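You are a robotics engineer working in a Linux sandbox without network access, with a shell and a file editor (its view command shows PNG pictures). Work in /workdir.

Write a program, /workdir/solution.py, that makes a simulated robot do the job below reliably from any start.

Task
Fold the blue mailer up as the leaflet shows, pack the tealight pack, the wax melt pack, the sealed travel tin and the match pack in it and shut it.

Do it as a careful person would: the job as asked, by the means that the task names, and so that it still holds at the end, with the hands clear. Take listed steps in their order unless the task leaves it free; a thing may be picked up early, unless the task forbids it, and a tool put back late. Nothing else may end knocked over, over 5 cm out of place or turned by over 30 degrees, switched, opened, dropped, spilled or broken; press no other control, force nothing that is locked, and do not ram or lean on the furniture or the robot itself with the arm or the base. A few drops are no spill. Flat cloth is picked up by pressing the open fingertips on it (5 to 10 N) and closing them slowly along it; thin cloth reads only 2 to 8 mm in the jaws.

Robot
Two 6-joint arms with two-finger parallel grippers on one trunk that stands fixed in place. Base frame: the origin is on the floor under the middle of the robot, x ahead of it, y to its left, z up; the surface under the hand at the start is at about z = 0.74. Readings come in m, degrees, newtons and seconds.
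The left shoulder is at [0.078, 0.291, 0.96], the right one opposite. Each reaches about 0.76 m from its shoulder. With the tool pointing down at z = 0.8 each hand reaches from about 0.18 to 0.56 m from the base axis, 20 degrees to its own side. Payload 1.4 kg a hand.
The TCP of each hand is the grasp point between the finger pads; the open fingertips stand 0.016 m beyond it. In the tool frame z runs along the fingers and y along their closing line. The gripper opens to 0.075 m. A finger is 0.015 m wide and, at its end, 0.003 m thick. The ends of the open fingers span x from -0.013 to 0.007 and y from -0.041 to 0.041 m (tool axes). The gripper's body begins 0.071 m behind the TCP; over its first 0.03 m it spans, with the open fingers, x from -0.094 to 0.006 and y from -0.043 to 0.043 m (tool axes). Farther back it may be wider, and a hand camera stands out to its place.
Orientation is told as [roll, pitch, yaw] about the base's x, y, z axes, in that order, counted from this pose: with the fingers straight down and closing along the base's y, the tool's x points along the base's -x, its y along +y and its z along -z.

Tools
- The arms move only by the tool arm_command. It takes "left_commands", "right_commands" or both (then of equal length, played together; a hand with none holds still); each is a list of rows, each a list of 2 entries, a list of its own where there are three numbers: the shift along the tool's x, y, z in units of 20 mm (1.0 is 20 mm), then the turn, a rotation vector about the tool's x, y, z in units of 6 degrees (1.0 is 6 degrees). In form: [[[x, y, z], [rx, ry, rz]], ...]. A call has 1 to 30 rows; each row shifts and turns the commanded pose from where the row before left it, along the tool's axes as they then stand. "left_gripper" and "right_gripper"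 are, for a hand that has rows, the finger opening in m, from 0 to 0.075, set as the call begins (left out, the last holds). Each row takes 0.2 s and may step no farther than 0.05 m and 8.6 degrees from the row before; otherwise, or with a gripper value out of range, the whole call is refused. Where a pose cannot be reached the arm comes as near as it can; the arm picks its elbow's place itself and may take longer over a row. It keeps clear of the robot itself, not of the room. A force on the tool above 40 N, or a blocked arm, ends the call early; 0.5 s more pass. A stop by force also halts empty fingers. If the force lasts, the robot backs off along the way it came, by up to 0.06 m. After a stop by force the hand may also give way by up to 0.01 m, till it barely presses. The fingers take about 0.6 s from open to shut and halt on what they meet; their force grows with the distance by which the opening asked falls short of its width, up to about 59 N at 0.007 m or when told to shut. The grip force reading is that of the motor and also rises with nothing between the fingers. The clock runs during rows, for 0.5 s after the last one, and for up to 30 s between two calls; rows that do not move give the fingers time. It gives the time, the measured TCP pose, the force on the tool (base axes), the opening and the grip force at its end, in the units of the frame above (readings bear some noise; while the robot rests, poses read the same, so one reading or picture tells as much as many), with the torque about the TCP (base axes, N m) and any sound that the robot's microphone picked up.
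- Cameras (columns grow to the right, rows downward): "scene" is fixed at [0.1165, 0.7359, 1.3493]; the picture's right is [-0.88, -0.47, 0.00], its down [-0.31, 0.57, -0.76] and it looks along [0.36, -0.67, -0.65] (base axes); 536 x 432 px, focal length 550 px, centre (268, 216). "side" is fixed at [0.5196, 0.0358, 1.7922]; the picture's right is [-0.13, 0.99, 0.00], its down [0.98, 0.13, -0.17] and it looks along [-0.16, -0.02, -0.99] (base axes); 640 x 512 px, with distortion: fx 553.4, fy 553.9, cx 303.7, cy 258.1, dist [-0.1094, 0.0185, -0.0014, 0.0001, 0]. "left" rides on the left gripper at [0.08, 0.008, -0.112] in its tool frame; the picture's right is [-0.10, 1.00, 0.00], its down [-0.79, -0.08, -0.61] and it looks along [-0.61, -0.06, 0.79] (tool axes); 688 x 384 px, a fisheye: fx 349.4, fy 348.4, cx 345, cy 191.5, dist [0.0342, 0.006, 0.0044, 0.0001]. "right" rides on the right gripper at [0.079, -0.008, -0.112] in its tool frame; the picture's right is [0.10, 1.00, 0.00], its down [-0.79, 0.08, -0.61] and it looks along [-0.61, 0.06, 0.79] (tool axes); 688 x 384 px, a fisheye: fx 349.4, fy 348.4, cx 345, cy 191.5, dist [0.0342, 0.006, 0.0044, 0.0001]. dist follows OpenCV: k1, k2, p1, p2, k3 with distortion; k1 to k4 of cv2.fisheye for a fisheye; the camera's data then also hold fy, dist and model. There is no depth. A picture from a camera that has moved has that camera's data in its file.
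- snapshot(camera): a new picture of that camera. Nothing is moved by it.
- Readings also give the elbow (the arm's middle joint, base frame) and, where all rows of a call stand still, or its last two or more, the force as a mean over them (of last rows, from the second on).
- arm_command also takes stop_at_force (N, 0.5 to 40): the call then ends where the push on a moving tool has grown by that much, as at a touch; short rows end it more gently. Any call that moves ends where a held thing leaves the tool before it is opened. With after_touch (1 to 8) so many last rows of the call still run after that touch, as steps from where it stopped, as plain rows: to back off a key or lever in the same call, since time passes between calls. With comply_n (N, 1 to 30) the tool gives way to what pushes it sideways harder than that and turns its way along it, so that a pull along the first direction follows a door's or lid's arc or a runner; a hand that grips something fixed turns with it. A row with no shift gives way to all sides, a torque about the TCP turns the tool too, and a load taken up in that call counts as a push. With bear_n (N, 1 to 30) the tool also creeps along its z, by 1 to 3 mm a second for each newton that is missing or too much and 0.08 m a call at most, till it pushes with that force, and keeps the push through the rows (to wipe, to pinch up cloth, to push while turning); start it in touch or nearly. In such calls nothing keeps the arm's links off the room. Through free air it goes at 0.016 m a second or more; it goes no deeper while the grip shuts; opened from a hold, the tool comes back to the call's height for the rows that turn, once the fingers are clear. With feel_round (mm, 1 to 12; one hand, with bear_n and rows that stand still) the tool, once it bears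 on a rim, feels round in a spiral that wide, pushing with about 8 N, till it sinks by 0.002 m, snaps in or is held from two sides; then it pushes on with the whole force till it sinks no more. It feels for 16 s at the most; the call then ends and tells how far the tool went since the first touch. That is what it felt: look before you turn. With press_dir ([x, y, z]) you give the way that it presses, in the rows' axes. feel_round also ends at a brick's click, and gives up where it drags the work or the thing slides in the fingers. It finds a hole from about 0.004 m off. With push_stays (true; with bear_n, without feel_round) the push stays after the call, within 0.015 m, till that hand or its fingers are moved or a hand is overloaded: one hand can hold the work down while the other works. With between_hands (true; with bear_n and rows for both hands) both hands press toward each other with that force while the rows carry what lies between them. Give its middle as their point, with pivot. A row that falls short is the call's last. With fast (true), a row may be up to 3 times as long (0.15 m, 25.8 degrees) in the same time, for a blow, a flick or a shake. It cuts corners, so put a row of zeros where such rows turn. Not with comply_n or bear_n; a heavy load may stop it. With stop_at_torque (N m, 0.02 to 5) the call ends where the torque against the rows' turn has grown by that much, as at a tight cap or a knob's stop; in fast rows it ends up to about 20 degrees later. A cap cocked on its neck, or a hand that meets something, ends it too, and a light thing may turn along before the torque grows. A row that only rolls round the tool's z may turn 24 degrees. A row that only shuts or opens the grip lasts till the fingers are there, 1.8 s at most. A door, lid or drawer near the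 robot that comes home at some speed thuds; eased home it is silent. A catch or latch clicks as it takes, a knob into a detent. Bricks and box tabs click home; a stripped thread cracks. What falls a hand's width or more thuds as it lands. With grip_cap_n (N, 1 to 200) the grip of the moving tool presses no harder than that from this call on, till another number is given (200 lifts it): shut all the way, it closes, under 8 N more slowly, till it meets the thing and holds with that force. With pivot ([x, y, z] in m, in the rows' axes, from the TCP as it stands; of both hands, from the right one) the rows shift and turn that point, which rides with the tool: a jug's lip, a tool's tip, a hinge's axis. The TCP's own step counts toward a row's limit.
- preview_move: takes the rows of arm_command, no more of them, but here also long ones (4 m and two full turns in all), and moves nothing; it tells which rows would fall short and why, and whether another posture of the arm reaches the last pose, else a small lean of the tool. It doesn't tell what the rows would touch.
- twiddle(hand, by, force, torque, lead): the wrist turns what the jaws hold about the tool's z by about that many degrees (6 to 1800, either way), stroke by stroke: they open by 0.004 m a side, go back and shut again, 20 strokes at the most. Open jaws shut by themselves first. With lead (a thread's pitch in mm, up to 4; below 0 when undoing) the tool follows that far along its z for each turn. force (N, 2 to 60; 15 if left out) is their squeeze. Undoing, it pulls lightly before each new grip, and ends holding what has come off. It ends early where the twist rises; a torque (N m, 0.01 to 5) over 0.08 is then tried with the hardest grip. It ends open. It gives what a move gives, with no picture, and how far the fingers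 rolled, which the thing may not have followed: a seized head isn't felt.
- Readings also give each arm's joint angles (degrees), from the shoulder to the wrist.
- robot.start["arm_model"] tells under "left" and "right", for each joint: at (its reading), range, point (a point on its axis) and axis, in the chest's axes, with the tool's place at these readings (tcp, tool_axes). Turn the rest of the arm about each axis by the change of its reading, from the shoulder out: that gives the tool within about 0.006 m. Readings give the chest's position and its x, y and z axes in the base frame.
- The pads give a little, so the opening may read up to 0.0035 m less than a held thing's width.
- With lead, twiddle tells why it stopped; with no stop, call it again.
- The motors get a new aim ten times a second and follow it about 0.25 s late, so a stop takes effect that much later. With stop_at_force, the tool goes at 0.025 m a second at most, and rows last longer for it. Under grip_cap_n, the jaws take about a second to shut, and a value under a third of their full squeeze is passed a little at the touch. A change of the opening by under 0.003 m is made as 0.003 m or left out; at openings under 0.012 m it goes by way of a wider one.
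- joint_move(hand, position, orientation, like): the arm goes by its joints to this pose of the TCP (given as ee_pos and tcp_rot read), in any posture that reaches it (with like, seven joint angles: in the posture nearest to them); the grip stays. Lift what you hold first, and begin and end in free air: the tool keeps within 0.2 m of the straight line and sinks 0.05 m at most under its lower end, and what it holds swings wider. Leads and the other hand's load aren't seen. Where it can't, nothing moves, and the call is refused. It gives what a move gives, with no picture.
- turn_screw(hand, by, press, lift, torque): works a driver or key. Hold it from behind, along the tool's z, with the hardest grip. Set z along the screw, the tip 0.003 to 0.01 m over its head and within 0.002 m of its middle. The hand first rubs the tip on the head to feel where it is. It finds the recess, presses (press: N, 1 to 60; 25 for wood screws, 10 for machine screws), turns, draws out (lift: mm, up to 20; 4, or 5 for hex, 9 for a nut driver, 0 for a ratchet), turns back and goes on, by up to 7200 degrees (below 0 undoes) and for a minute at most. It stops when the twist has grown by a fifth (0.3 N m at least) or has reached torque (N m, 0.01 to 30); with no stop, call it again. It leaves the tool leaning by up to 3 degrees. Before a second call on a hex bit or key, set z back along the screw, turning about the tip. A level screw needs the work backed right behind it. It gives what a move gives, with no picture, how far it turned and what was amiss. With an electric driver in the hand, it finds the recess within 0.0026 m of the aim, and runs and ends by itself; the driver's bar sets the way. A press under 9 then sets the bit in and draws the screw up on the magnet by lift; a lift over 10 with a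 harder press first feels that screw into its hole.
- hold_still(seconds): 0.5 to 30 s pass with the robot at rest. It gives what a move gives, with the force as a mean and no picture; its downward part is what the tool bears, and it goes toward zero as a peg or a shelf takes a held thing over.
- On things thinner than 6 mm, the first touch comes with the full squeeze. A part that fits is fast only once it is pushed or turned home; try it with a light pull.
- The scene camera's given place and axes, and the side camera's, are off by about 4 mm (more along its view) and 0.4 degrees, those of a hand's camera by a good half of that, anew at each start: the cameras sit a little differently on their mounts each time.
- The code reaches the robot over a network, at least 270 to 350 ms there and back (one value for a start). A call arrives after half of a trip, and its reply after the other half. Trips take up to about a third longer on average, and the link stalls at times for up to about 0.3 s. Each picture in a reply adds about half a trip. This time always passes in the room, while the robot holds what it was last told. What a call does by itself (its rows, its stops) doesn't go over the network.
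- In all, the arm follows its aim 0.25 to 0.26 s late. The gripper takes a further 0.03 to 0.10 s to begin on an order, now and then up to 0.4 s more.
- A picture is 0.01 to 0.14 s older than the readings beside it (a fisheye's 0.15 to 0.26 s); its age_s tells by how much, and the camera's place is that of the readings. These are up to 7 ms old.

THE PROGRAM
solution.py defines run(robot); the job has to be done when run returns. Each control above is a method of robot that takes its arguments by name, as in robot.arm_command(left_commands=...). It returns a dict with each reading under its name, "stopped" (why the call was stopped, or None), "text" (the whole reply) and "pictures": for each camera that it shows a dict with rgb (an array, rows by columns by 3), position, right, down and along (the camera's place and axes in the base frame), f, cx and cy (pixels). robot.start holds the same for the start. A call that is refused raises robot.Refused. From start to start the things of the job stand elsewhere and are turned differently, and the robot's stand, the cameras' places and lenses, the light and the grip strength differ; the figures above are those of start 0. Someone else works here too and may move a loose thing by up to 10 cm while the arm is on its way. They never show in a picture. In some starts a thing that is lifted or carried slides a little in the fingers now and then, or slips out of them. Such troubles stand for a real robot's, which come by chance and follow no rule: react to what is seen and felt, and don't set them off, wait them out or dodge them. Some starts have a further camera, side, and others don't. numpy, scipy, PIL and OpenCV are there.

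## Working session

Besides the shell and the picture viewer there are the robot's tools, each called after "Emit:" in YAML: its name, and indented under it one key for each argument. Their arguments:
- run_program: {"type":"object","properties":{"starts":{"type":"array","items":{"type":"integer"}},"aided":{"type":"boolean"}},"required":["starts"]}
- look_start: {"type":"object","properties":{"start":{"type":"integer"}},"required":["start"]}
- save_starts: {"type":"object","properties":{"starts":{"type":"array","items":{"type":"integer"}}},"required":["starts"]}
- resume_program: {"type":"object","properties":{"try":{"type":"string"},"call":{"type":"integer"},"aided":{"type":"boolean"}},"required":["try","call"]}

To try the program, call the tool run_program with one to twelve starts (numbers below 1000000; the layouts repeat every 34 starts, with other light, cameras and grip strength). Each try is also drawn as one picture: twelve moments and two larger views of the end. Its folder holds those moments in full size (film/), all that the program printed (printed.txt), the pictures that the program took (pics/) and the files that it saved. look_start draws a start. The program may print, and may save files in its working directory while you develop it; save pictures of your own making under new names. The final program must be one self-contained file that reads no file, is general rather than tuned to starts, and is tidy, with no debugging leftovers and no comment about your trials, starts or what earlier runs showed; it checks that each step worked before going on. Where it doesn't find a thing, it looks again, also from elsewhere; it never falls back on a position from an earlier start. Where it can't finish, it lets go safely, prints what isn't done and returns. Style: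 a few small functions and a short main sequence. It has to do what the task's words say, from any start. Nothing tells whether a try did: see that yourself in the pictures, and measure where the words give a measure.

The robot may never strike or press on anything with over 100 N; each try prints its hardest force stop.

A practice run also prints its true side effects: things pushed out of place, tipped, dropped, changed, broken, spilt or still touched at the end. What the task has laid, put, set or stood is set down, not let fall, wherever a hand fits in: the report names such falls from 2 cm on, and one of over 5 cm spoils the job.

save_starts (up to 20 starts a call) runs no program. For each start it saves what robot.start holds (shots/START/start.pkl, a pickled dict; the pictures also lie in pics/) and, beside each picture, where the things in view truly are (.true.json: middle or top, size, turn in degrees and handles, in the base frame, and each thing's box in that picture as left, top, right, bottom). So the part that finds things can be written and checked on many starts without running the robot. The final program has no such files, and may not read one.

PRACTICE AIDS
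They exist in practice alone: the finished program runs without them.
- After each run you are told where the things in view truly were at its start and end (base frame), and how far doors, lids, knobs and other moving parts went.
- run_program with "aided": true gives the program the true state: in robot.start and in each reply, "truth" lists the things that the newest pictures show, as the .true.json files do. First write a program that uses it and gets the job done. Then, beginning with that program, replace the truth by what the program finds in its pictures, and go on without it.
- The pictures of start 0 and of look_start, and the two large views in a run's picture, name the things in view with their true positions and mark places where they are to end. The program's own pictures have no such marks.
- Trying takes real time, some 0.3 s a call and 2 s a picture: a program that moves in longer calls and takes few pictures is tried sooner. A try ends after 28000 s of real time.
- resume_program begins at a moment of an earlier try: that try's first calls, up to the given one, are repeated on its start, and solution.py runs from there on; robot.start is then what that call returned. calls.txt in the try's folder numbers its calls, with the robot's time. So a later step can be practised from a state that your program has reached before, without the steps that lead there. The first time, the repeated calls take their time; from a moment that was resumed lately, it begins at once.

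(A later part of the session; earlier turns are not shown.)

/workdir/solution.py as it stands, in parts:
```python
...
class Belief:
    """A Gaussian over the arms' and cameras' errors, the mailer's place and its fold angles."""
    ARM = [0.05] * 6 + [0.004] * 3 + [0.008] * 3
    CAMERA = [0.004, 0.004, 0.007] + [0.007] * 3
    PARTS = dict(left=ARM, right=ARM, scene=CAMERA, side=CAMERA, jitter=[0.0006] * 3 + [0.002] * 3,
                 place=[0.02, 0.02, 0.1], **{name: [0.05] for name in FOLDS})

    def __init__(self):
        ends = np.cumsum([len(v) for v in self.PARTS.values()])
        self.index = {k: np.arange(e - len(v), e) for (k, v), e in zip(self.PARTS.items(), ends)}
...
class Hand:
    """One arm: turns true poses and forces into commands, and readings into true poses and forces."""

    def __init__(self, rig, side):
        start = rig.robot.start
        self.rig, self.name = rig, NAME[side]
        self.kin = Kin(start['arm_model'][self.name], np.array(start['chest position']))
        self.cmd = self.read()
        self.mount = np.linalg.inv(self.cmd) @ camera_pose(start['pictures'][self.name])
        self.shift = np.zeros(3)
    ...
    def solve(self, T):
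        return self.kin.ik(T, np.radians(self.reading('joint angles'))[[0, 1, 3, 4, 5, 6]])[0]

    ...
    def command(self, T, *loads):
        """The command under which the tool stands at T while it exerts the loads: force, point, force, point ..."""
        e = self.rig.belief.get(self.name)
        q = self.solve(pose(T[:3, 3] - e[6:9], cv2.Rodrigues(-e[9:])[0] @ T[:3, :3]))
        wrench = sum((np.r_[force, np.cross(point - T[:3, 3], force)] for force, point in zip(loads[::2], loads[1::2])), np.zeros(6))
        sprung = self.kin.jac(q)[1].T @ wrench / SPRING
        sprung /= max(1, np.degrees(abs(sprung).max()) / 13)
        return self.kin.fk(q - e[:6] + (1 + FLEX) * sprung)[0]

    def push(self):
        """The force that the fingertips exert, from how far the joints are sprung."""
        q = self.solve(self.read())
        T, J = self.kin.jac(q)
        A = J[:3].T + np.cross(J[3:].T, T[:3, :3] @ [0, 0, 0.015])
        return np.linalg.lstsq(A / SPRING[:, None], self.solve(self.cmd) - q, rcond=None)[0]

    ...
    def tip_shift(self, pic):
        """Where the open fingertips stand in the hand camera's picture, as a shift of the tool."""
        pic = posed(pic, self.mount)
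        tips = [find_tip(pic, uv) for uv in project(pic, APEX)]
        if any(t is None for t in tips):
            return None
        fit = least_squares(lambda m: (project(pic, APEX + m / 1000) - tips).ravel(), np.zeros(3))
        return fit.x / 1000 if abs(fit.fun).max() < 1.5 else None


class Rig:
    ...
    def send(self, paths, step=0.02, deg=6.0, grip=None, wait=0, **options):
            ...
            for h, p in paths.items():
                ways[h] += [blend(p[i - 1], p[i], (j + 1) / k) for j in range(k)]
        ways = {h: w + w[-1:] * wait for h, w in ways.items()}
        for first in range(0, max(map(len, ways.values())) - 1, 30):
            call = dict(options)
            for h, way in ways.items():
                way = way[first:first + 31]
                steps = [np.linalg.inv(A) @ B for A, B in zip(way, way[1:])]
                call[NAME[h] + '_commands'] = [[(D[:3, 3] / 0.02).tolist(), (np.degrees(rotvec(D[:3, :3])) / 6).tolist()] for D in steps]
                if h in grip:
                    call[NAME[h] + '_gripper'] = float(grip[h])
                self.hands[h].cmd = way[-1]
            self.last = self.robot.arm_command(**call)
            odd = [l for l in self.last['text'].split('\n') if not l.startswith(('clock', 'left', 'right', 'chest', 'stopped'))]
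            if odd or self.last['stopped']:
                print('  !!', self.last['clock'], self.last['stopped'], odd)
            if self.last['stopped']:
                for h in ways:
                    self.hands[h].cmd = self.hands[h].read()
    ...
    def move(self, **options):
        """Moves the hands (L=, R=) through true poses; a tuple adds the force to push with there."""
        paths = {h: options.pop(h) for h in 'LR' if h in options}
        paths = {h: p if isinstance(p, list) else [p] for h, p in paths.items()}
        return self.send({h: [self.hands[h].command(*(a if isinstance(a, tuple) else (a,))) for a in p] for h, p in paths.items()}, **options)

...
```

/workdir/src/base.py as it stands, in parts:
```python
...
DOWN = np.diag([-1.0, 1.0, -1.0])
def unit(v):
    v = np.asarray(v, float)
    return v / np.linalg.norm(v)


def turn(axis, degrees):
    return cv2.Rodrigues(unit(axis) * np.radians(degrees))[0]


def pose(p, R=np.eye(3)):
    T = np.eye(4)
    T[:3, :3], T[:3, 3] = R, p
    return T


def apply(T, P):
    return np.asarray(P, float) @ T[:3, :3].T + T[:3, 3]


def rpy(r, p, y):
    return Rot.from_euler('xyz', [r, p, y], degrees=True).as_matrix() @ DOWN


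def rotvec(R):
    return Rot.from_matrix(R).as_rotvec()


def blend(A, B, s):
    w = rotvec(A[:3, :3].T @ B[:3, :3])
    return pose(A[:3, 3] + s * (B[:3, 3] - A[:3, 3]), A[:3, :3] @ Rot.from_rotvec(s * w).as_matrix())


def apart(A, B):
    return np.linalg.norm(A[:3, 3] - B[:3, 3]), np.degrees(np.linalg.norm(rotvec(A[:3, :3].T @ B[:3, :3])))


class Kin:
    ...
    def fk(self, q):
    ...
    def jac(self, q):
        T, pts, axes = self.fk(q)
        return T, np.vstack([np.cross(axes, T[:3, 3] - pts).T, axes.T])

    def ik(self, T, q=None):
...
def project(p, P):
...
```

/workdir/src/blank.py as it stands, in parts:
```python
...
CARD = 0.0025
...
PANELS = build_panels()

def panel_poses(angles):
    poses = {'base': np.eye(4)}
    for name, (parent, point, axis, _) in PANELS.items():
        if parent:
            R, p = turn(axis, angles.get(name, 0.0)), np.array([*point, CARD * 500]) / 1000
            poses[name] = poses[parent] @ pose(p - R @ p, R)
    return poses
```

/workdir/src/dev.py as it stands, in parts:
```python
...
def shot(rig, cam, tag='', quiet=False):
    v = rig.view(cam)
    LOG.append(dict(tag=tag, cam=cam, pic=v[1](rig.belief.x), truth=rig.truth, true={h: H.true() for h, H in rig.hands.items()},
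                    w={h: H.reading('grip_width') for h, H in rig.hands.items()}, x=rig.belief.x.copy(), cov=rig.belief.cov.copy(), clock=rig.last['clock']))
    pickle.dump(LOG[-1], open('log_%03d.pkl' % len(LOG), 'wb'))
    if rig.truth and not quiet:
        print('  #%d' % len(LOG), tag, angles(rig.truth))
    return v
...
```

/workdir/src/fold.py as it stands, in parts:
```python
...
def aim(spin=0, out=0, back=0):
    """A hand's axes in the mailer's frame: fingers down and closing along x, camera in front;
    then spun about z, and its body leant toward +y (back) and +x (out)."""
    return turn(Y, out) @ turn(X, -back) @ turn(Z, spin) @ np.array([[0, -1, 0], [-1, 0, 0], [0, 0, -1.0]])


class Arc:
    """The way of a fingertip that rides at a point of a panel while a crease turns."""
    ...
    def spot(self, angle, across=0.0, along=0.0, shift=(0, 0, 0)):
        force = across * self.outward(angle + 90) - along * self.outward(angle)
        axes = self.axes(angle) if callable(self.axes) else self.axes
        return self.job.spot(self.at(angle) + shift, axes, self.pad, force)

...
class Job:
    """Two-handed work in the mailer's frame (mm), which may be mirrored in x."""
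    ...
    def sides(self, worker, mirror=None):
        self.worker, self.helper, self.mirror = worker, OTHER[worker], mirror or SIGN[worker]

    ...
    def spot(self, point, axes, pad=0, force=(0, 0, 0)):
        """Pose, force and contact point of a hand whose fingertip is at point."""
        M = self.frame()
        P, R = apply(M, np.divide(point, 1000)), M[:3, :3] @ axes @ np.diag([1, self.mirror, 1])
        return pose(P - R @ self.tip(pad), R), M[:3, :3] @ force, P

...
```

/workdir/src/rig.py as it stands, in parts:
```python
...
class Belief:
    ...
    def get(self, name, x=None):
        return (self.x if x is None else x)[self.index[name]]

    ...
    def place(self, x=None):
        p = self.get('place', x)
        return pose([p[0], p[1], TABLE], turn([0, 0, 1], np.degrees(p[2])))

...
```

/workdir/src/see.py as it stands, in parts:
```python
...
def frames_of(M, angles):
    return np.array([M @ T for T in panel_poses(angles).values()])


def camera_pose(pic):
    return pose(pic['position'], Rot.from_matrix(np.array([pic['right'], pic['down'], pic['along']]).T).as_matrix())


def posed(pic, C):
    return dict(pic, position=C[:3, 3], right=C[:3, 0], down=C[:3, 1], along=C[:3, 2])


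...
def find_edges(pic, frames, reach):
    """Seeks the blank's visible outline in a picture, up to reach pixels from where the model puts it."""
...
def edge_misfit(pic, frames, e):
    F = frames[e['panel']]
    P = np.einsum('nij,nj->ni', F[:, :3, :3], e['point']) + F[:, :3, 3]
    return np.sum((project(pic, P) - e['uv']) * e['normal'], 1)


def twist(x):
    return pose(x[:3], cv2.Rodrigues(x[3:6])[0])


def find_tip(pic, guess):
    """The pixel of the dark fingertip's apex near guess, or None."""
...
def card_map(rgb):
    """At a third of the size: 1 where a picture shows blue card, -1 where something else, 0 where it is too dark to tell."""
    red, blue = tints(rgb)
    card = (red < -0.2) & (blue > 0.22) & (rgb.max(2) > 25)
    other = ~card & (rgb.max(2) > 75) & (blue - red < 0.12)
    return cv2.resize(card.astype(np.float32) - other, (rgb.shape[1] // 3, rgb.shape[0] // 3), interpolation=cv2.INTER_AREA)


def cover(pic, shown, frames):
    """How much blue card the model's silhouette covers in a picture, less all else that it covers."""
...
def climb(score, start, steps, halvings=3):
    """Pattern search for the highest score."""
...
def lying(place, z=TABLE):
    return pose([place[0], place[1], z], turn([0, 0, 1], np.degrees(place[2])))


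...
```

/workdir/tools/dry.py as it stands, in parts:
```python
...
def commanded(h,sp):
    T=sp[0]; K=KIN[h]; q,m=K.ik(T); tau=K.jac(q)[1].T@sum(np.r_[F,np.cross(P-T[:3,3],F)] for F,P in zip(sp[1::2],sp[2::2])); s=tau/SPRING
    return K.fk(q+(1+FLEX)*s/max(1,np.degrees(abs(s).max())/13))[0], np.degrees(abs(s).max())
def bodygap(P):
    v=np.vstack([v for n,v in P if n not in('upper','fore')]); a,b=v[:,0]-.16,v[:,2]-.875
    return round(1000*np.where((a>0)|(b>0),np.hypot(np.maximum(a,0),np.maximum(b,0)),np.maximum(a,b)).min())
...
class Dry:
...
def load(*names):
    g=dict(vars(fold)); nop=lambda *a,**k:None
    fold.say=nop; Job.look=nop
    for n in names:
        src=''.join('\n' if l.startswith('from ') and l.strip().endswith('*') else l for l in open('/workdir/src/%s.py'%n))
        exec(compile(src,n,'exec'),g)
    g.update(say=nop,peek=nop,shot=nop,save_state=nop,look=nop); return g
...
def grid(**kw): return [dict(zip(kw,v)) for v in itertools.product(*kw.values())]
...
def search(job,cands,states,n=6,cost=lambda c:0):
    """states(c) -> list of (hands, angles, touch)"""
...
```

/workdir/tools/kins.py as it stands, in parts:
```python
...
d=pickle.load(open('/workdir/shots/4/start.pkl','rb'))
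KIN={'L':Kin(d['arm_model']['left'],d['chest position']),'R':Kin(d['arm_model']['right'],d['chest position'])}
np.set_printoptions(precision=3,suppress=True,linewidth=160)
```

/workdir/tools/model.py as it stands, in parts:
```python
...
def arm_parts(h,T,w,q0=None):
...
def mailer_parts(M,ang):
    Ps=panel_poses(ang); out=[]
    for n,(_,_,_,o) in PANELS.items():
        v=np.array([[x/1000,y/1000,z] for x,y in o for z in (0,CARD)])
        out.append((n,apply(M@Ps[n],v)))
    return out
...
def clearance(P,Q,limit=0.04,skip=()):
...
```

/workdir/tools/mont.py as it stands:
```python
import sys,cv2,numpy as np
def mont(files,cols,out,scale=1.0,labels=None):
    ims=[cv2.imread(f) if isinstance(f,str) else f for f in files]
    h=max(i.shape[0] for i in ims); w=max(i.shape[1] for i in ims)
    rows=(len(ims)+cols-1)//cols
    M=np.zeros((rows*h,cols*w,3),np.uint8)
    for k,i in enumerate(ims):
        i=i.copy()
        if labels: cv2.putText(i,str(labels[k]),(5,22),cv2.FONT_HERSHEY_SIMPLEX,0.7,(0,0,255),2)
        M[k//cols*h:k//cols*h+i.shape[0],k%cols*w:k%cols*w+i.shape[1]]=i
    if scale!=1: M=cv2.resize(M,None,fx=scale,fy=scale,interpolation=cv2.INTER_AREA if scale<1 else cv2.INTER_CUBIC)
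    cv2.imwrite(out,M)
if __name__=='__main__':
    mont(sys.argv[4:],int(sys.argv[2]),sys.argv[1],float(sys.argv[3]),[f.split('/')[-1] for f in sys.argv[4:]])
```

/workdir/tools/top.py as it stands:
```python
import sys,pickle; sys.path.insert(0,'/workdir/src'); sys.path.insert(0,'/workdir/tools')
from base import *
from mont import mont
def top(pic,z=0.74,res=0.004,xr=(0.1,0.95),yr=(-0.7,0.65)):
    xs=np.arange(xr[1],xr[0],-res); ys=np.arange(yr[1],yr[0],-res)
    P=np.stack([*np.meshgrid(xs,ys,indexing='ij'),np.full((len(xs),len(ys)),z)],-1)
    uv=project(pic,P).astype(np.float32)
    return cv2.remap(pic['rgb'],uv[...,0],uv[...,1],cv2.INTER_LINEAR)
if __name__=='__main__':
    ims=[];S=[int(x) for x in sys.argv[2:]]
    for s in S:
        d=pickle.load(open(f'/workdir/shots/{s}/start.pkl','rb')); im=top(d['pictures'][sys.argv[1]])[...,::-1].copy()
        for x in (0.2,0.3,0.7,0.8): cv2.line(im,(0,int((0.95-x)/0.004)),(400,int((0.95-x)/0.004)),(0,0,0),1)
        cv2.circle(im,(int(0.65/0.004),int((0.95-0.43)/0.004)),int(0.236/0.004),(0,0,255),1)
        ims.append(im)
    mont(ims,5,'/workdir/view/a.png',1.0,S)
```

```bash
cd /workdir && cat > /tmp/s.py <<'E'
import sys; sys.path.insert(0,'/workdir/tools')
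from dry import *
res=[]
for c in grid(hx=(-20,-10),hy=(16,22),out=(-10,-16),hb=(-4,-10),spin=(-90,-75,-105),rx=(65,75),ro=(8,16)):
    w={}
    for x in (0.327,0.45):
        rig=Dry(x,-0.06,-8,back=80,lid=-8); job=Job(rig); job.sides('R',1)
        H=job.spot((c['hx'],c['hy'],4),aim(c['spin'],c['out'],c['hb']),force=-18*Z)
        Hc=commanded('L',H)[0]; P,q,m=arm_parts('L',H[0],0); Pc,q,m2=arm_parts('L',Hc,0)
        w['body']=min(w.get('body',99),bodygap(Pc)); w['ik']=min(w.get('ik',99),m,m2)
        if w['body']<5: break
        for a,F in ((100,4),(147,7)):
            arc=Arc(job,'front',(c['rx'],-105,-2),aim(-90,c['ro'],-43)); sp=arc.spot(a,F,2)
            Q,q,m=arm_parts('R',sp[0],0); Qc,q,m2=arm_parts('R',commanded('R',sp)[0],0); w['ik']=min(w['ik'],m,m2)
            w['LR']=min([w.get('LR',99)]+[d for d,_,_ in clearance(P,Q,0.05)[:1]+clearance(Pc,Qc,0.05)[:1]])
            G=mailer_parts(job.belief.place(),dict(back=78,lid=-5,front=a))
            w['card']=min([w.get('card',99)]+[d for d,_,b in clearance(P,G,0.025) if b!='base'])
            w['ear']=min([w.get('ear',99)]+[d for d,_,b in clearance(Q,G,0.025) if b!='front'])
    if 'LR' in w: res.append((min(w['body']+10,w['LR']-10,w['card']*2,w['ik']*1.5),c,w))
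for s,c,w in sorted(res,key=lambda r:-r[0])[:12]: print(round(s),list(c.values()),{k:round(v) for k,v in w.items()})
E
time python3 /tmp/s.py
```

```text
22 [-20, 22, -10, -4, -90, 75, 16] {'body': 12, 'ik': 18, 'LR': 35, 'card': 18, 'ear': 3}
21 [-20, 16, -10, -4, -90, 75, 16] {'body': 11, 'ik': 18, 'LR': 32, 'card': 14, 'ear': 3}
21 [-10, 22, -16, -4, -105, 65, 16] {'body': 11, 'ik': 23, 'LR': 32, 'card': 15, 'ear': 8}
21 [-10, 22, -16, -4, -105, 75, 8] {'body': 11, 'ik': 35, 'LR': 33, 'card': 15, 'ear': 4}
21 [-10, 22, -16, -4, -105, 75, 16] {'body': 11, 'ik': 18, 'LR': 33, 'card': 15, 'ear': 3}
20 [-20, 22, -10, -4, -105, 75, 16] {'body': 19, 'ik': 18, 'LR': 30, 'card': 13, 'ear': 3}
20 [-20, 22, -10, -10, -75, 65, 16] {'body': 10, 'ik': 23, 'LR': 30, 'card': 12, 'ear': 8}
20 [-20, 22, -10, -10, -75, 75, 16] {'body': 10, 'ik': 18, 'LR': 33, 'card': 12, 'ear': 3}
19 [-20, 22, -10, -10, -75, 75, 8] {'body': 10, 'ik': 23, 'LR': 29, 'card': 12, 'ear': 4}
18 [-20, 22, -10, -4, -90, 75, 8] {'body': 12, 'ik': 30, 'LR': 28, 'card': 18, 'ear': 4}
18 [-20, 22, -10, -4, -105, 65, 16] {'body': 19, 'ik': 23, 'LR': 28, 'card': 13, 'ear': 8}
18 [-10, 16, -16, -4, -105, 75, 8] {'body': 11, 'ik': 35, 'LR': 29, 'card': 9, 'ear': 4}
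real	0m17.625s
user	0m17.147s
sys	0m0.100s
```

```bash
cd /workdir && cat > /tmp/tv.py <<'E'
import sys,pickle; sys.path.insert(0,'/workdir/src'); sys.path.insert(0,'/workdir/tools')
from top import *
ims=[];S=[int(x) for x in sys.argv[1:]]
for s in S:
    d=pickle.load(open(f'/workdir/shots/{s}/start.pkl','rb')); im=top(d['pictures']['side'],xr=(0.1,0.85))[...,::-1].copy()
    for y in (0.45,0.33,-0.33,-0.45): cv2.line(im,(int((0.65-y)/0.004),70),(int((0.65-y)/0.004),135),(0,0,0),1)
    ims.append(im)
mont(ims,5,'/workdir/view/a.png',1.0,S)
E
python3 /tmp/tv.py 8 10 11 $(seq 20 33) 2 9 12
```

```text
(no output)
```

View /workdir/view/a.png

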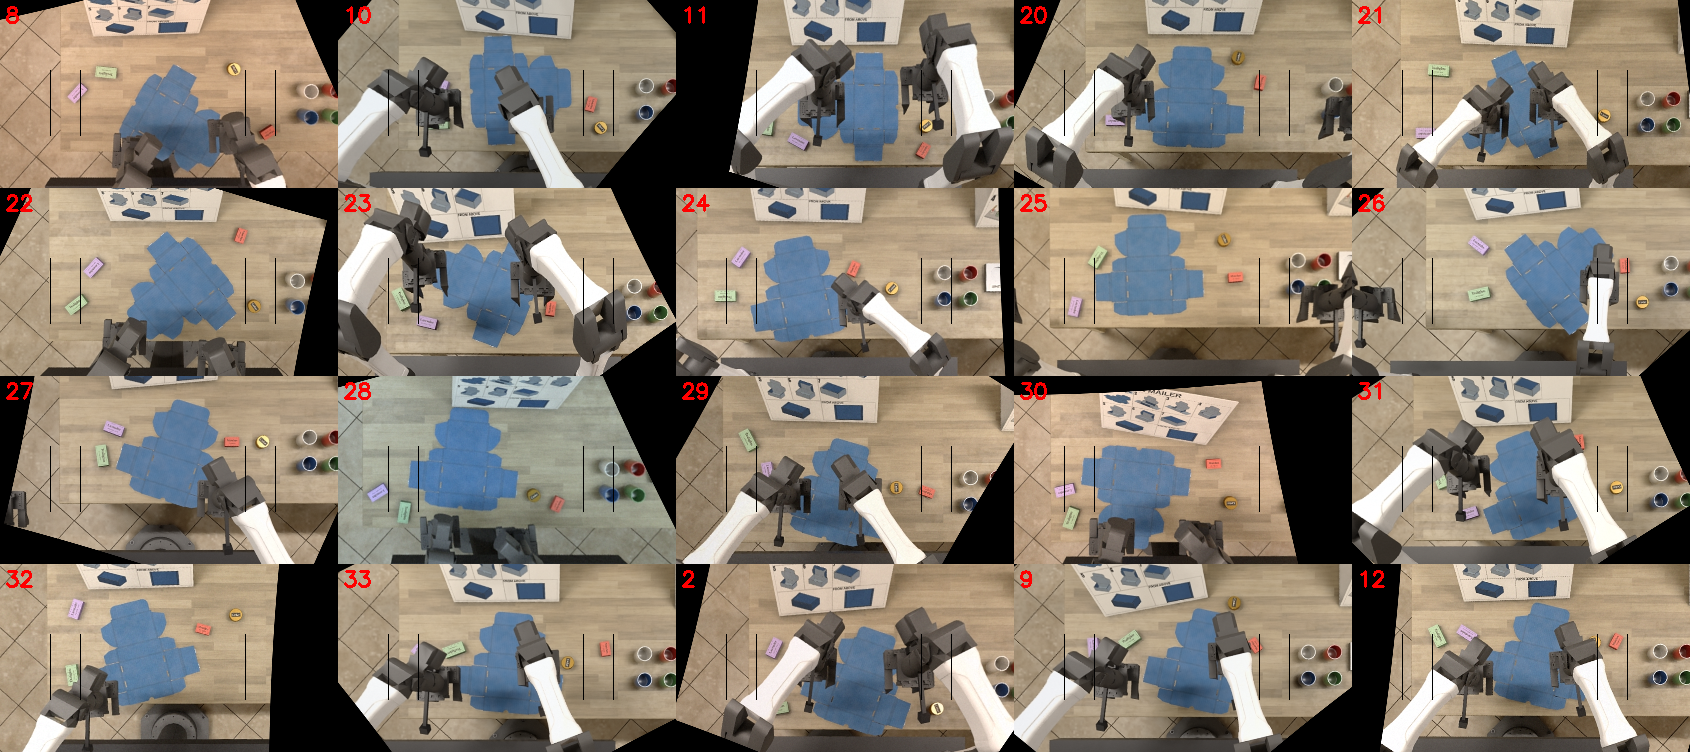

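```bash
cd /workdir && ls runs/051_start14 | head -30; ls runs/051_start14/pics | head; tail -12 runs/051_start14/calls.txt; du -sh runs; df -h /workdir | tail -1; grep -h '!!' runs/*/printed.txt | sed 's/[0-9.]\+/N/g' | cut -c1-260 | sort | uniq -c | sort -rn | head -20
```

```text
calls.txt
film.png
log_001.pkl
log_002.pkl
log_003.pkl
log_004.pkl
log_005.pkl
log_006.pkl
log_007.pkl
log_008.pkl
log_009.pkl
log_010.pkl
log_011.pkl
log_012.pkl
log_013.pkl
log_014.pkl
log_015.pkl
log_016.pkl
log_017.pkl
log_018.pkl
log_019.pkl
log_020.pkl
log_021.pkl
log_022.pkl
printed.txt
solution.py
319 510.2 s arm_command
320 510.4 s snapshot
321 510.9 s snapshot
322 516.2 s arm_command
323 516.6 s snapshot
324 517.0 s snapshot
325 524.0 s arm_command
326 525.0 s arm_command
327 525.3 s snapshot
328 525.7 s snapshot
329 546.6 s hold_still
330 546.9 s snapshot
728M	runs
/dev/vda        252G  2.3G   79G   3% /
      5   !! N stopped in row N (left hand): the arm was blocked (hand on something outside); the commanded pose is now the measured one []
      3   !! N stopped in row N (right hand): the held thing left the tool; the commanded pose is now the measured one []
      3   !! N None ['right hand out of reach, approached as far as the arm can: row N (row N: the arm would meet the other arm; short by N m and N degrees)']
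      3   !! N None ['left hand out of reach, approached as far as the arm can: row N (row N: the arm would meet the other arm; short by N m and N degrees)']
      2   !! N stopped in row N (right hand): the arm was blocked (hand on something outside); the commanded pose is now the measured one []
      2   !! N None ['heard: click, click']
      2   !! N None ["right hand out of reach, approached as far as the arm can: row N (row N: the arm would meet the robot's body; short by N m and N degrees)"]
      1   !! N stopped in row N (left hand): the arm was blocked (hand on the other arm); the commanded pose is now the measured one []
      1   !! N None ["left hand out of reach, approached as far as the arm can: row N (row N: the arm would meet the robot's body; short by N m and N degrees)"]ls: cannot access 'runs/051_start14/pics': No such file or directory
```

```bash
cd /workdir && cat > src/rig.py <<'E'
from see import *

SPRING = np.array([80, 80, 80, 10, 10, 10.0])
FLEX = np.array([0.31, 0.07, 0.03, 0.04, 0.1, 0.11])
APEX = np.array([[0.007, -0.0385, 0.0133], [0.007, 0.0385, 0.0133]])
HULL = np.array([(x, y, z) for x in (-94, 7) for y in (-45, 45) for z in (-71, -100)] + [(x, y, z) for x in (70, 102) for y in (-20, 20) for z in (-105, -135)]) / 1000
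NAME = {'L': 'left', 'R': 'right'}
FOLDS = list(PANELS)[1:]


class Failed(Exception):
    """A step has not worked."""


class Belief:
    """A Gaussian over the arms' and cameras' errors, the mailer's place and its fold angles."""
    ARM = [0.05] * 6 + [0.004] * 3 + [0.008] * 3
    CAMERA = [0.004, 0.004, 0.007] + [0.007] * 3
    PARTS = dict(place=[0.02, 0.02, 0.1], **{name: [0.05] for name in FOLDS},
                 left=ARM, right=ARM, scene=CAMERA, side=CAMERA, jitter=[0.0006] * 3 + [0.002] * 3)
    COARSE = np.array([0.005, 0.005, 0.04] + [3.5] * len(FOLDS) + [0.03] * 42)

    def __init__(self):
        ends = np.cumsum([len(v) for v in self.PARTS.values()])
        self.index = {k: np.arange(e - len(v), e) for (k, v), e in zip(self.PARTS.items(), ends)}
        self.x = np.zeros(ends[-1])
        self.cov = np.diag(np.concatenate(list(self.PARTS.values())) ** 2)

    def get(self, name, x=None):
        return (self.x if x is None else x)[self.index[name]]

    def reset(self, name, value, spread):
        i = self.index[name]
        self.x[i], self.cov[i], self.cov[:, i] = value, 0, 0
        self.cov[i, i] = np.square(spread)

    def loosen(self, name, spread):
        i = self.index[name]
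        self.cov[i, i] += np.square(spread)

    def place(self, x=None):
        return lying(self.get('place', x))

    def angles(self, x=None):
        return {name: float(self.get(name, x)[0]) for name in FOLDS}

    def frames(self, x=None):
        return frames_of(self.place(x), self.angles(x))

    def settle(self, views, free, spread):
        """A coarse fit, by silhouettes, of what is too uncertain for its edges to be found."""
        maps, steps = [card_map(view(self.x)['rgb']) for _, view in views], np.eye(len(self.x))[free] * spread

        def score(z):
            x = self.x + z @ steps
            frames = self.frames(x)
            return sum(cover(view(x), shown, frames) for (_, view), shown in zip(views, maps)) / 40 - z @ z / 2
        z = np.zeros(len(free))
        for way in np.eye(len(free)):
            z = max((z + way * v for v in np.linspace(-3, 3, 13)), key=score)
        return self.x + climb(score, z, np.full(len(free), 0.4), 2)[1] @ steps

    def update(self, views, reaches=(14, 8, 4, 2)):
        """Fits the belief to views: (camera, function from the state to the posed picture). Gives the count of matched edge points."""
        self.reset('jitter', 0, self.PARTS['jitter'])
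        sigma = np.sqrt(np.diag(self.cov))
        parts = {camera for camera, _ in views} | {'jitter', 'place'} | {f for f in FOLDS if sigma[self.index[f]] > 0.1}
        active = np.sort(np.concatenate([self.index[k] for k in parts]))
        prior = np.linalg.inv(self.cov / np.outer(sigma, sigma))
        alone = sigma / np.sqrt(np.diag(prior))
        free = active[alone[active] > self.COARSE[active]]
        x = self.settle(views, free, alone) if len(free) else self.x.copy()
        for reach in reaches:
            frames = self.frames(x)
            found = [(view, find_edges(view(x), frames, reach)) for _, view in views]
            found = [(view, e) for view, e in found if e]
            if not found:
                return 0

            def misfit(x):
                frames = self.frames(x)
                return np.concatenate([edge_misfit(view(x), frames, e) for view, e in found])
            r0, x0 = misfit(x), x.copy()
            J = np.zeros((len(r0), len(x)))
            for i in active:
                J[:, i] = (misfit(x + np.eye(len(x))[i] * sigma[i] * 0.01) - r0) * 100
            for scale in np.geomspace(reach / 2, max(0.5, reach / 8), 8):
                r = r0 + J @ ((x - x0) / sigma)
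                w = 0.25 / (1 + (r / scale) ** 2) ** 2 / max(1, scale) ** 2
                H = J.T @ (J * w[:, None]) + prior
                x = x - sigma * np.linalg.solve(H, J.T @ (w * r) + prior @ ((x - self.x) / sigma))
        self.x, self.cov = x, np.linalg.inv(H) * np.outer(sigma, sigma)
        return int((abs(misfit(x)) < 1.2).sum())

    def agreement(self, views):
        """The share of the mailer's silhouette that shows blue, less the share that shows the table."""
        pics, frames = [view(self.x) for _, view in views], self.frames()
        maps = [card_map(pic['rgb']) for pic in pics]
        return sum(cover(p, m, frames) for p, m in zip(pics, maps)) / (sum(cover(p, abs(m), frames) for p, m in zip(pics, maps)) + 1)


class Hand:
    """One arm: turns true poses and forces into commands, and readings into true poses and forces."""

    def __init__(self, rig, side):
        start = rig.robot.start
        self.rig, self.name = rig, NAME[side]
        self.kin = Kin(start['arm_model'][self.name], np.array(start['chest position']))
        self.cmd = self.read()
        self.mount = np.linalg.inv(self.cmd) @ camera_pose(start['pictures'][self.name])
        self.shift = np.zeros(3)

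    def reading(self, key):
        return self.rig.last[self.name + '_' + key]

    def opening(self):
        return self.reading('grip_width') * 1000

    def read(self):
        return pose(self.reading('ee_pos'), rpy(*self.reading('tcp_rot')))

    def solve(self, T):
        return self.kin.ik(T, np.radians(self.reading('joint angles'))[[0, 1, 3, 4, 5, 6]])[0]

    def reaches(self, T):
        """Whether the arm can stand at T, with some room to its joints' ends and to the robot's body."""
        hull = apply(T, HULL)
        return ((hull[:, 0] > 0.175) | (hull[:, 2] > 0.888)).all() and self.kin.ik(T)[1] > 8

    def bent(self, read):
        q = self.solve(read)
        return q + FLEX * (q - self.solve(self.cmd))

    def corrected(self, q, x=None):
        e = self.rig.belief.get(self.name, x)
        T = self.kin.fk(q + e[:6])[0]
        return pose(T[:3, 3] + e[6:9], cv2.Rodrigues(e[9:])[0] @ T[:3, :3])

    def true(self):
        return self.corrected(self.bent(self.read()))

    def command(self, T, *loads):
        """The command under which the tool stands at T while it exerts the loads: force, point, force, point ..."""
        e = self.rig.belief.get(self.name)
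        q = self.solve(pose(T[:3, 3] - e[6:9], cv2.Rodrigues(-e[9:])[0] @ T[:3, :3]))
        wrench = sum((np.r_[force, np.cross(point - T[:3, 3], force)] for force, point in zip(loads[::2], loads[1::2])), np.zeros(6))
        sprung = self.kin.jac(q)[1].T @ wrench / SPRING
        sprung /= max(1, np.degrees(abs(sprung).max()) / 13)
        return self.kin.fk(q - e[:6] + (1 + FLEX) * sprung)[0]

    def push(self):
        """The force that the fingertips exert, from how far the joints are sprung."""
        q = self.solve(self.read())
        T, J = self.kin.jac(q)
        A = J[:3].T + np.cross(J[3:].T, T[:3, :3] @ [0, 0, 0.015])
        return np.linalg.lstsq(A / SPRING[:, None], self.solve(self.cmd) - q, rcond=None)[0]

    def view(self, pic):
        q = self.bent(camera_pose(pic) @ np.linalg.inv(self.mount))
        belief, mount = self.rig.belief, pose(-self.shift) @ self.mount
        return lambda x: posed(pic, self.corrected(q, x) @ twist(belief.get('jitter', x)) @ mount)

    def tip_shift(self, pic):
        """Where the open fingertips stand in the hand camera's picture, as a shift of the tool."""
        pic = posed(pic, self.mount)
        tips = [find_tip(pic, uv) for uv in project(pic, APEX)]
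        if any(t is None for t in tips):
            return None
        fit = least_squares(lambda m: (project(pic, APEX + m / 1000) - tips).ravel(), np.zeros(3))
        return fit.x / 1000 if abs(fit.fun).max() < 1.5 else None


class Rig:
    """Both arms and the cameras."""

    def __init__(self, robot):
        self.robot, self.last, self.belief, self.clicks = robot, robot.start, Belief(), 0
        self.hands = {side: Hand(self, side) for side in 'LR'}
        self.fixed = [camera for camera in ('scene', 'side') if camera in robot.start['pictures']]

    def play(self, ways, grip, options):
        """One call along commanded poses. If card or an item slips from the jaws, it goes on from there."""
        call = dict(options)
        for side, way in ways.items():
            steps = [np.linalg.inv(A) @ B for A, B in zip([self.hands[side].cmd] + way, way)]
            call[NAME[side] + '_commands'] = [[(D[:3, 3] / 0.02).tolist(), (np.degrees(rotvec(D[:3, :3])) / 6).tolist()] for D in steps]
            if side in grip:
                call[NAME[side] + '_gripper'] = grip[side] / 1000
        self.last = self.robot.arm_command(**call)
        stopped = self.last['stopped']
        self.clicks += sum(line.count('click') for line in self.last['text'].split('\n') if line.startswith('heard'))
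        for side, way in ways.items():
            self.hands[side].cmd = self.hands[side].read() if stopped else way[-1]
        if stopped and 'left the tool' in stopped:
            row = int(re.search(r'\d+', stopped).group())
            self.send({side: way[row - 1:] for side, way in ways.items()}, grip=grip)
        elif stopped or 'out of reach' in self.last['text']:
            raise Failed(stopped or 'a hand could not get to its place')

    def send(self, paths, step=0.02, deg=6.0, grip=None, wait=0, **options):
        """Plays the commanded poses of both hands together, in rows of at most step and deg; grip is in mm."""
        grip = grip or {}
        paths = {h: [self.hands[h].cmd] + paths.get(h, []) for h in {*paths, *grip}}
        n = max(2, *map(len, paths.values()))
        paths = {h: p + p[-1:] * (n - len(p)) for h, p in paths.items()}
        ways = {h: [] for h in paths}
        for i in range(1, n):
            gaps = [apart(p[i - 1], p[i]) for p in paths.values()]
            k = max(1, *(int(np.ceil(max(d / step, a / deg) - 1e-6)) for d, a in gaps))
            for h, p in paths.items():
                ways[h] += [blend(p[i - 1], p[i], (j + 1) / k) for j in range(k)]
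        ways = {h: w + w[-1:] * wait for h, w in ways.items()}
        for first in range(0, max(map(len, ways.values())), 30):
            self.play({h: way[first:first + 30] for h, way in ways.items()}, grip, options)

    def move(self, **options):
        """Moves the hands (L=, R=) through true poses; a tuple adds the force to push with there."""
        paths = {h: options.pop(h) for h in 'LR' if h in options}
        paths = {h: p if isinstance(p, list) else [p] for h, p in paths.items()}
        self.send({h: [self.hands[h].command(*(a if isinstance(a, tuple) else (a,))) for a in p] for h, p in paths.items()}, **options)

    def jump(self, side, T):
        """Goes to T by the joints, which also puts an end to any doubt about the commanded pose."""
        hand = self.hands[side]
        angles = Rot.from_matrix(T[:3, :3] @ DOWN).as_euler('xyz', degrees=True)
        self.last = self.robot.joint_move(hand=hand.name, position=T[:3, 3].tolist(), orientation=angles.tolist())
        hand.cmd = hand.read() if self.last['stopped'] else T

    def view(self, camera):
        pic = self.robot.snapshot(camera=camera)['pictures'][camera]
        for hand in self.hands.values():
            if hand.name == camera:
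                return camera, hand.view(pic)
        return camera, lambda x: posed(pic, camera_pose(pic) @ twist(self.belief.get(camera, x)))
E
sed -i '1i import re\n' src/base.py
cat > src/fold.py <<'E'
from rig import *

X, Y, Z = np.eye(3)
SIGN = {'L': -1, 'R': 1}
OTHER = {'L': 'R', 'R': 'L'}
PARK = {'L': pose([0.28, 0.33, 0.93], DOWN), 'R': pose([0.28, -0.33, 0.93], DOWN)}
TIP = np.array([0.001, 0.0, 0.0153])
TRAVEL = dict(step=0.035, deg=8)


def aim(spin=0, out=0, back=0):
    """A hand's axes in the mailer's frame: fingers down and closing along x, camera in front;
    then spun about z, and its body leant toward +y (back) and +x (out)."""
    return turn(Y, out) @ turn(X, -back) @ turn(Z, spin) @ np.array([[0, -1, 0], [-1, 0, 0], [0, 0, -1.0]])


def raised(T, mm):
    return pose(mm / 1000 * Z) @ T


class Arc:
    """The way of a fingertip that rides at a point of a panel while a crease turns."""

    def __init__(self, job, crease, point, axes, panel=None, pad=0, **bent):
        self.job, self.crease, self.point, self.axes, self.pad = job, crease, point, axes, pad
        self.panel, self.bent = panel or crease, bent

    def at(self, angle):
        return self.job.on_panel(self.panel, self.point, **self.bent, **{self.crease: angle})

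    def spoke(self, angle):
        return (self.at(angle) - self.at(angle + 180)) / 2

    def spot(self, angle, across=0.0, along=0.0, shift=(0, 0, 0)):
        force = across * unit(self.spoke(angle + 90)) - along * unit(self.spoke(angle))
        axes = self.axes(angle) if callable(self.axes) else self.axes
        return self.job.spot(self.at(angle) + shift, axes, self.pad, force)

    def felt(self, near):
        """The angle at which the fingertip stands, and how hard it turns the panel."""
        tip, force = self.job.feel(self.job.worker, self.pad)
        d = tip - self.at(near) + self.spoke(near)
        angle = near + np.degrees(np.arctan2(d @ self.spoke(near + 90), d @ self.spoke(near)))
        return angle, force @ unit(self.spoke(angle + 90))


class Job:
    """Two-handed work in the mailer's frame (mm), which may be mirrored in x."""

    def __init__(self, rig):
        self.rig, self.belief, self.holding, self.braced = rig, rig.belief, None, False
        self.items, self.room = {}, None
        self.sides('R')

    def sides(self, worker, mirror=None):
        self.worker, self.helper, self.mirror = worker, OTHER[worker], mirror or SIGN[worker]

    def frame(self):
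        return self.belief.place() @ np.diag([self.mirror, 1, 1, 1])

    def name(self, panel):
        """The panel's full name; of a pair, the one on the +x side."""
        return panel if panel in PANELS else panel + 'LR'[self.mirror > 0]

    def angle(self, panel):
        return self.belief.angles()[self.name(panel)]

    def expect(self, spread=3.0, **angles):
        for panel, angle in angles.items():
            self.belief.reset(self.name(panel), angle, spread)

    def doubt(self, spread, *panels):
        for panel in panels:
            self.belief.loosen(self.name(panel), spread)

    def on_panel(self, panel, point, **bent):
        angles = {**self.belief.angles(), **{self.name(k): v for k, v in bent.items()}}
        flip = np.array([self.mirror, 1, 1])
        return flip * apply(panel_pose(self.name(panel), angles), flip * point / 1000) * 1000

    def tip(self, pad):
        """A point of the fingertips in the tool's frame: pad is its offset along the closing line, or (toward the camera, that)."""
        x, y = pad if isinstance(pad, tuple) else (0, pad)
        return TIP + np.array([x, self.mirror * y, 0]) / 1000

    def spot(self, point, axes, pad=0, force=(0, 0, 0)):
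        """Pose, force and contact point of a hand whose fingertip is at point."""
        M = self.frame()
        P, R = apply(M, np.divide(point, 1000)), M[:3, :3] @ axes @ np.diag([1, self.mirror, 1])
        return pose(P - R @ self.tip(pad), R), M[:3, :3] @ force, P

    def feel(self, side, pad=0):
        """A fingertip's place and push."""
        hand, back = self.rig.hands[side], np.linalg.inv(self.frame())
        return apply(back @ hand.true(), self.tip(pad)) * 1000, back[:3, :3] @ hand.push()

    def help(self, spots, grip=None, **options):
        self.rig.move(**{self.helper: spots}, grip=None if grip is None else {self.helper: grip}, **options)

    def work(self, spots, grip=None, **options):
        """Moves the working hand, while a holding hand takes up its push."""
        paths = {self.worker: spots}
        if self.holding:
            T, press, P = self.holding
            if self.braced:
                paths[self.helper] = [(T, press, P, -force, point) for _, force, point in spots]
            else:
                paths[self.helper] = [(T, press - 0.5 * s[1] * [1, 1, 0] - np.linalg.norm(s[1]) * Z, P) for s in spots]
        self.rig.move(**paths, grip=None if grip is None else {self.worker: grip}, **options)

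    def hold(self, point, axes, press=7, above=70):
        """Pins the mailer to the table with the helping hand's closed fingertips."""
        p = np.array([*point, 4.0])
        self.help([self.spot(p + above * Z, axes)], grip=0, **TRAVEL)
        self.look(moved=0.006)
        self.holding = self.spot(p, axes, force=-press * Z)
        self.help([self.spot(p + 10 * Z, axes), self.spot(p, axes), self.holding], step=0.012)

    def pinch(self, point, axes, above=60):
        """Takes the upright front wall from above with the helping hand."""
        self.help([self.spot(np.add(point, above * Z), axes)], grip=40, **TRAVEL)
        self.look(moved=0.006)
        self.holding = self.spot(point, axes)
        self.help([self.holding], step=0.015)
        self.help([self.holding], grip=0, wait=3)
        self.expect(front=90)

    def bear(self, press):
        """Presses the pinched mailer down."""
        T, _, P = self.holding
        self.holding = T, -press * Z, P
        self.help([T, self.holding], step=0.012)

    def let_go(self, above=70, grip=None):
        T, self.holding, self.braced = self.holding[0], None, False
        if grip:
            self.help([T], step=0.012)
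            self.help([T], grip=grip, wait=2)
        self.help([T, raised(T, above)], step=0.015)

    def sweep(self, arc, start, end, across, along=0.0, stride=20):
        """Turns a panel along an arc, pushing as hard as it proves to need."""
        aimed = reached = start
        for _ in range(int((end - start) / stride) + 8):
            goal = min(end, aimed + stride, reached + stride + 5)
            self.work([arc.spot(a, across, along) for a in np.linspace(aimed, goal, 2 + int(abs(goal - aimed) / 15))[1:]], step=0.008)
            aimed = goal
            reached, across = arc.felt(aimed)
            self.expect(**{arc.crease: reached})
            if aimed == end and reached > end - 1.5:
                break
        if reached < end - 12:
            raise Failed('the %s does not fold' % arc.crease)

    def look(self, moved=0.003, cameras=('left', 'right', 'scene')):
        """Corrects the belief by pictures, and seeks farther if the mailer is not where it was thought to be."""
        views = [self.rig.view(camera) for camera in cameras]
        for hand in NAME.values():
            self.belief.loosen(hand, [0] * 6 + [0.001] * 3 + [0.003] * 3)
        before = self.belief.x.copy(), self.belief.cov.copy()
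        fits = []
        for spread in (moved, 0.035):
            self.belief.x, self.belief.cov = before[0].copy(), before[1].copy()
            self.belief.loosen('place', (spread, spread, min(8 * spread, 0.2)))
            matched = self.belief.update(views)
            fits.append((self.belief.agreement(views), self.belief.x, self.belief.cov))
            if matched > 60 and fits[0][0] > 0.9:
                break
        _, self.belief.x, self.belief.cov = fits[-1] if fits[-1][0] > fits[0][0] + 0.03 else fits[0]
        return views

    def park(self):
        self.rig.move(**PARK, **TRAVEL)

    def withdraw(self):
        """Lets go of everything, draws both hands back along their fingers and parks them."""
        self.holding, self.braced = None, False
        for side in (self.worker, self.helper):
            hand = self.rig.hands[side]
            T = hand.read()
            back = T @ pose(-0.07 * Z)
            for path, grip in (([T], hand.opening()), ([T], min(75, hand.opening() + 18)), ([back, raised(back, 60)], None)):
                try:
                    self.rig.send({side: path}, grip=grip and {side: grip}, step=0.012, wait=2, grip_cap_n=200)
                except Failed:
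                    pass
        for side in (self.worker, self.helper):
            self.rig.jump(side, PARK[side])
E
python3 - <<'E'
s=open('/workdir/src/blank.py').read()
a=s.index('def panel_poses')
s=s[:a]+'''def crease_pose(name, angle):
    _, point, axis, _ = PANELS[name]
    R, p = turn(axis, angle), np.array([*point, CARD * 500]) / 1000
    return pose(p - R @ p, R)


def panel_pose(name, angles):
    parent = PANELS[name][0]
    return panel_pose(parent, angles) @ crease_pose(name, angles[name]) if parent else np.eye(4)


def panel_poses(angles):
    poses = {}
    for name, (parent, *_) in PANELS.items():
        poses[name] = poses[parent] @ crease_pose(name, angles.get(name, 0.0)) if parent else np.eye(4)
    return poses
'''
open('/workdir/src/blank.py','w').write(s)
E
```

```text
(no output)
```

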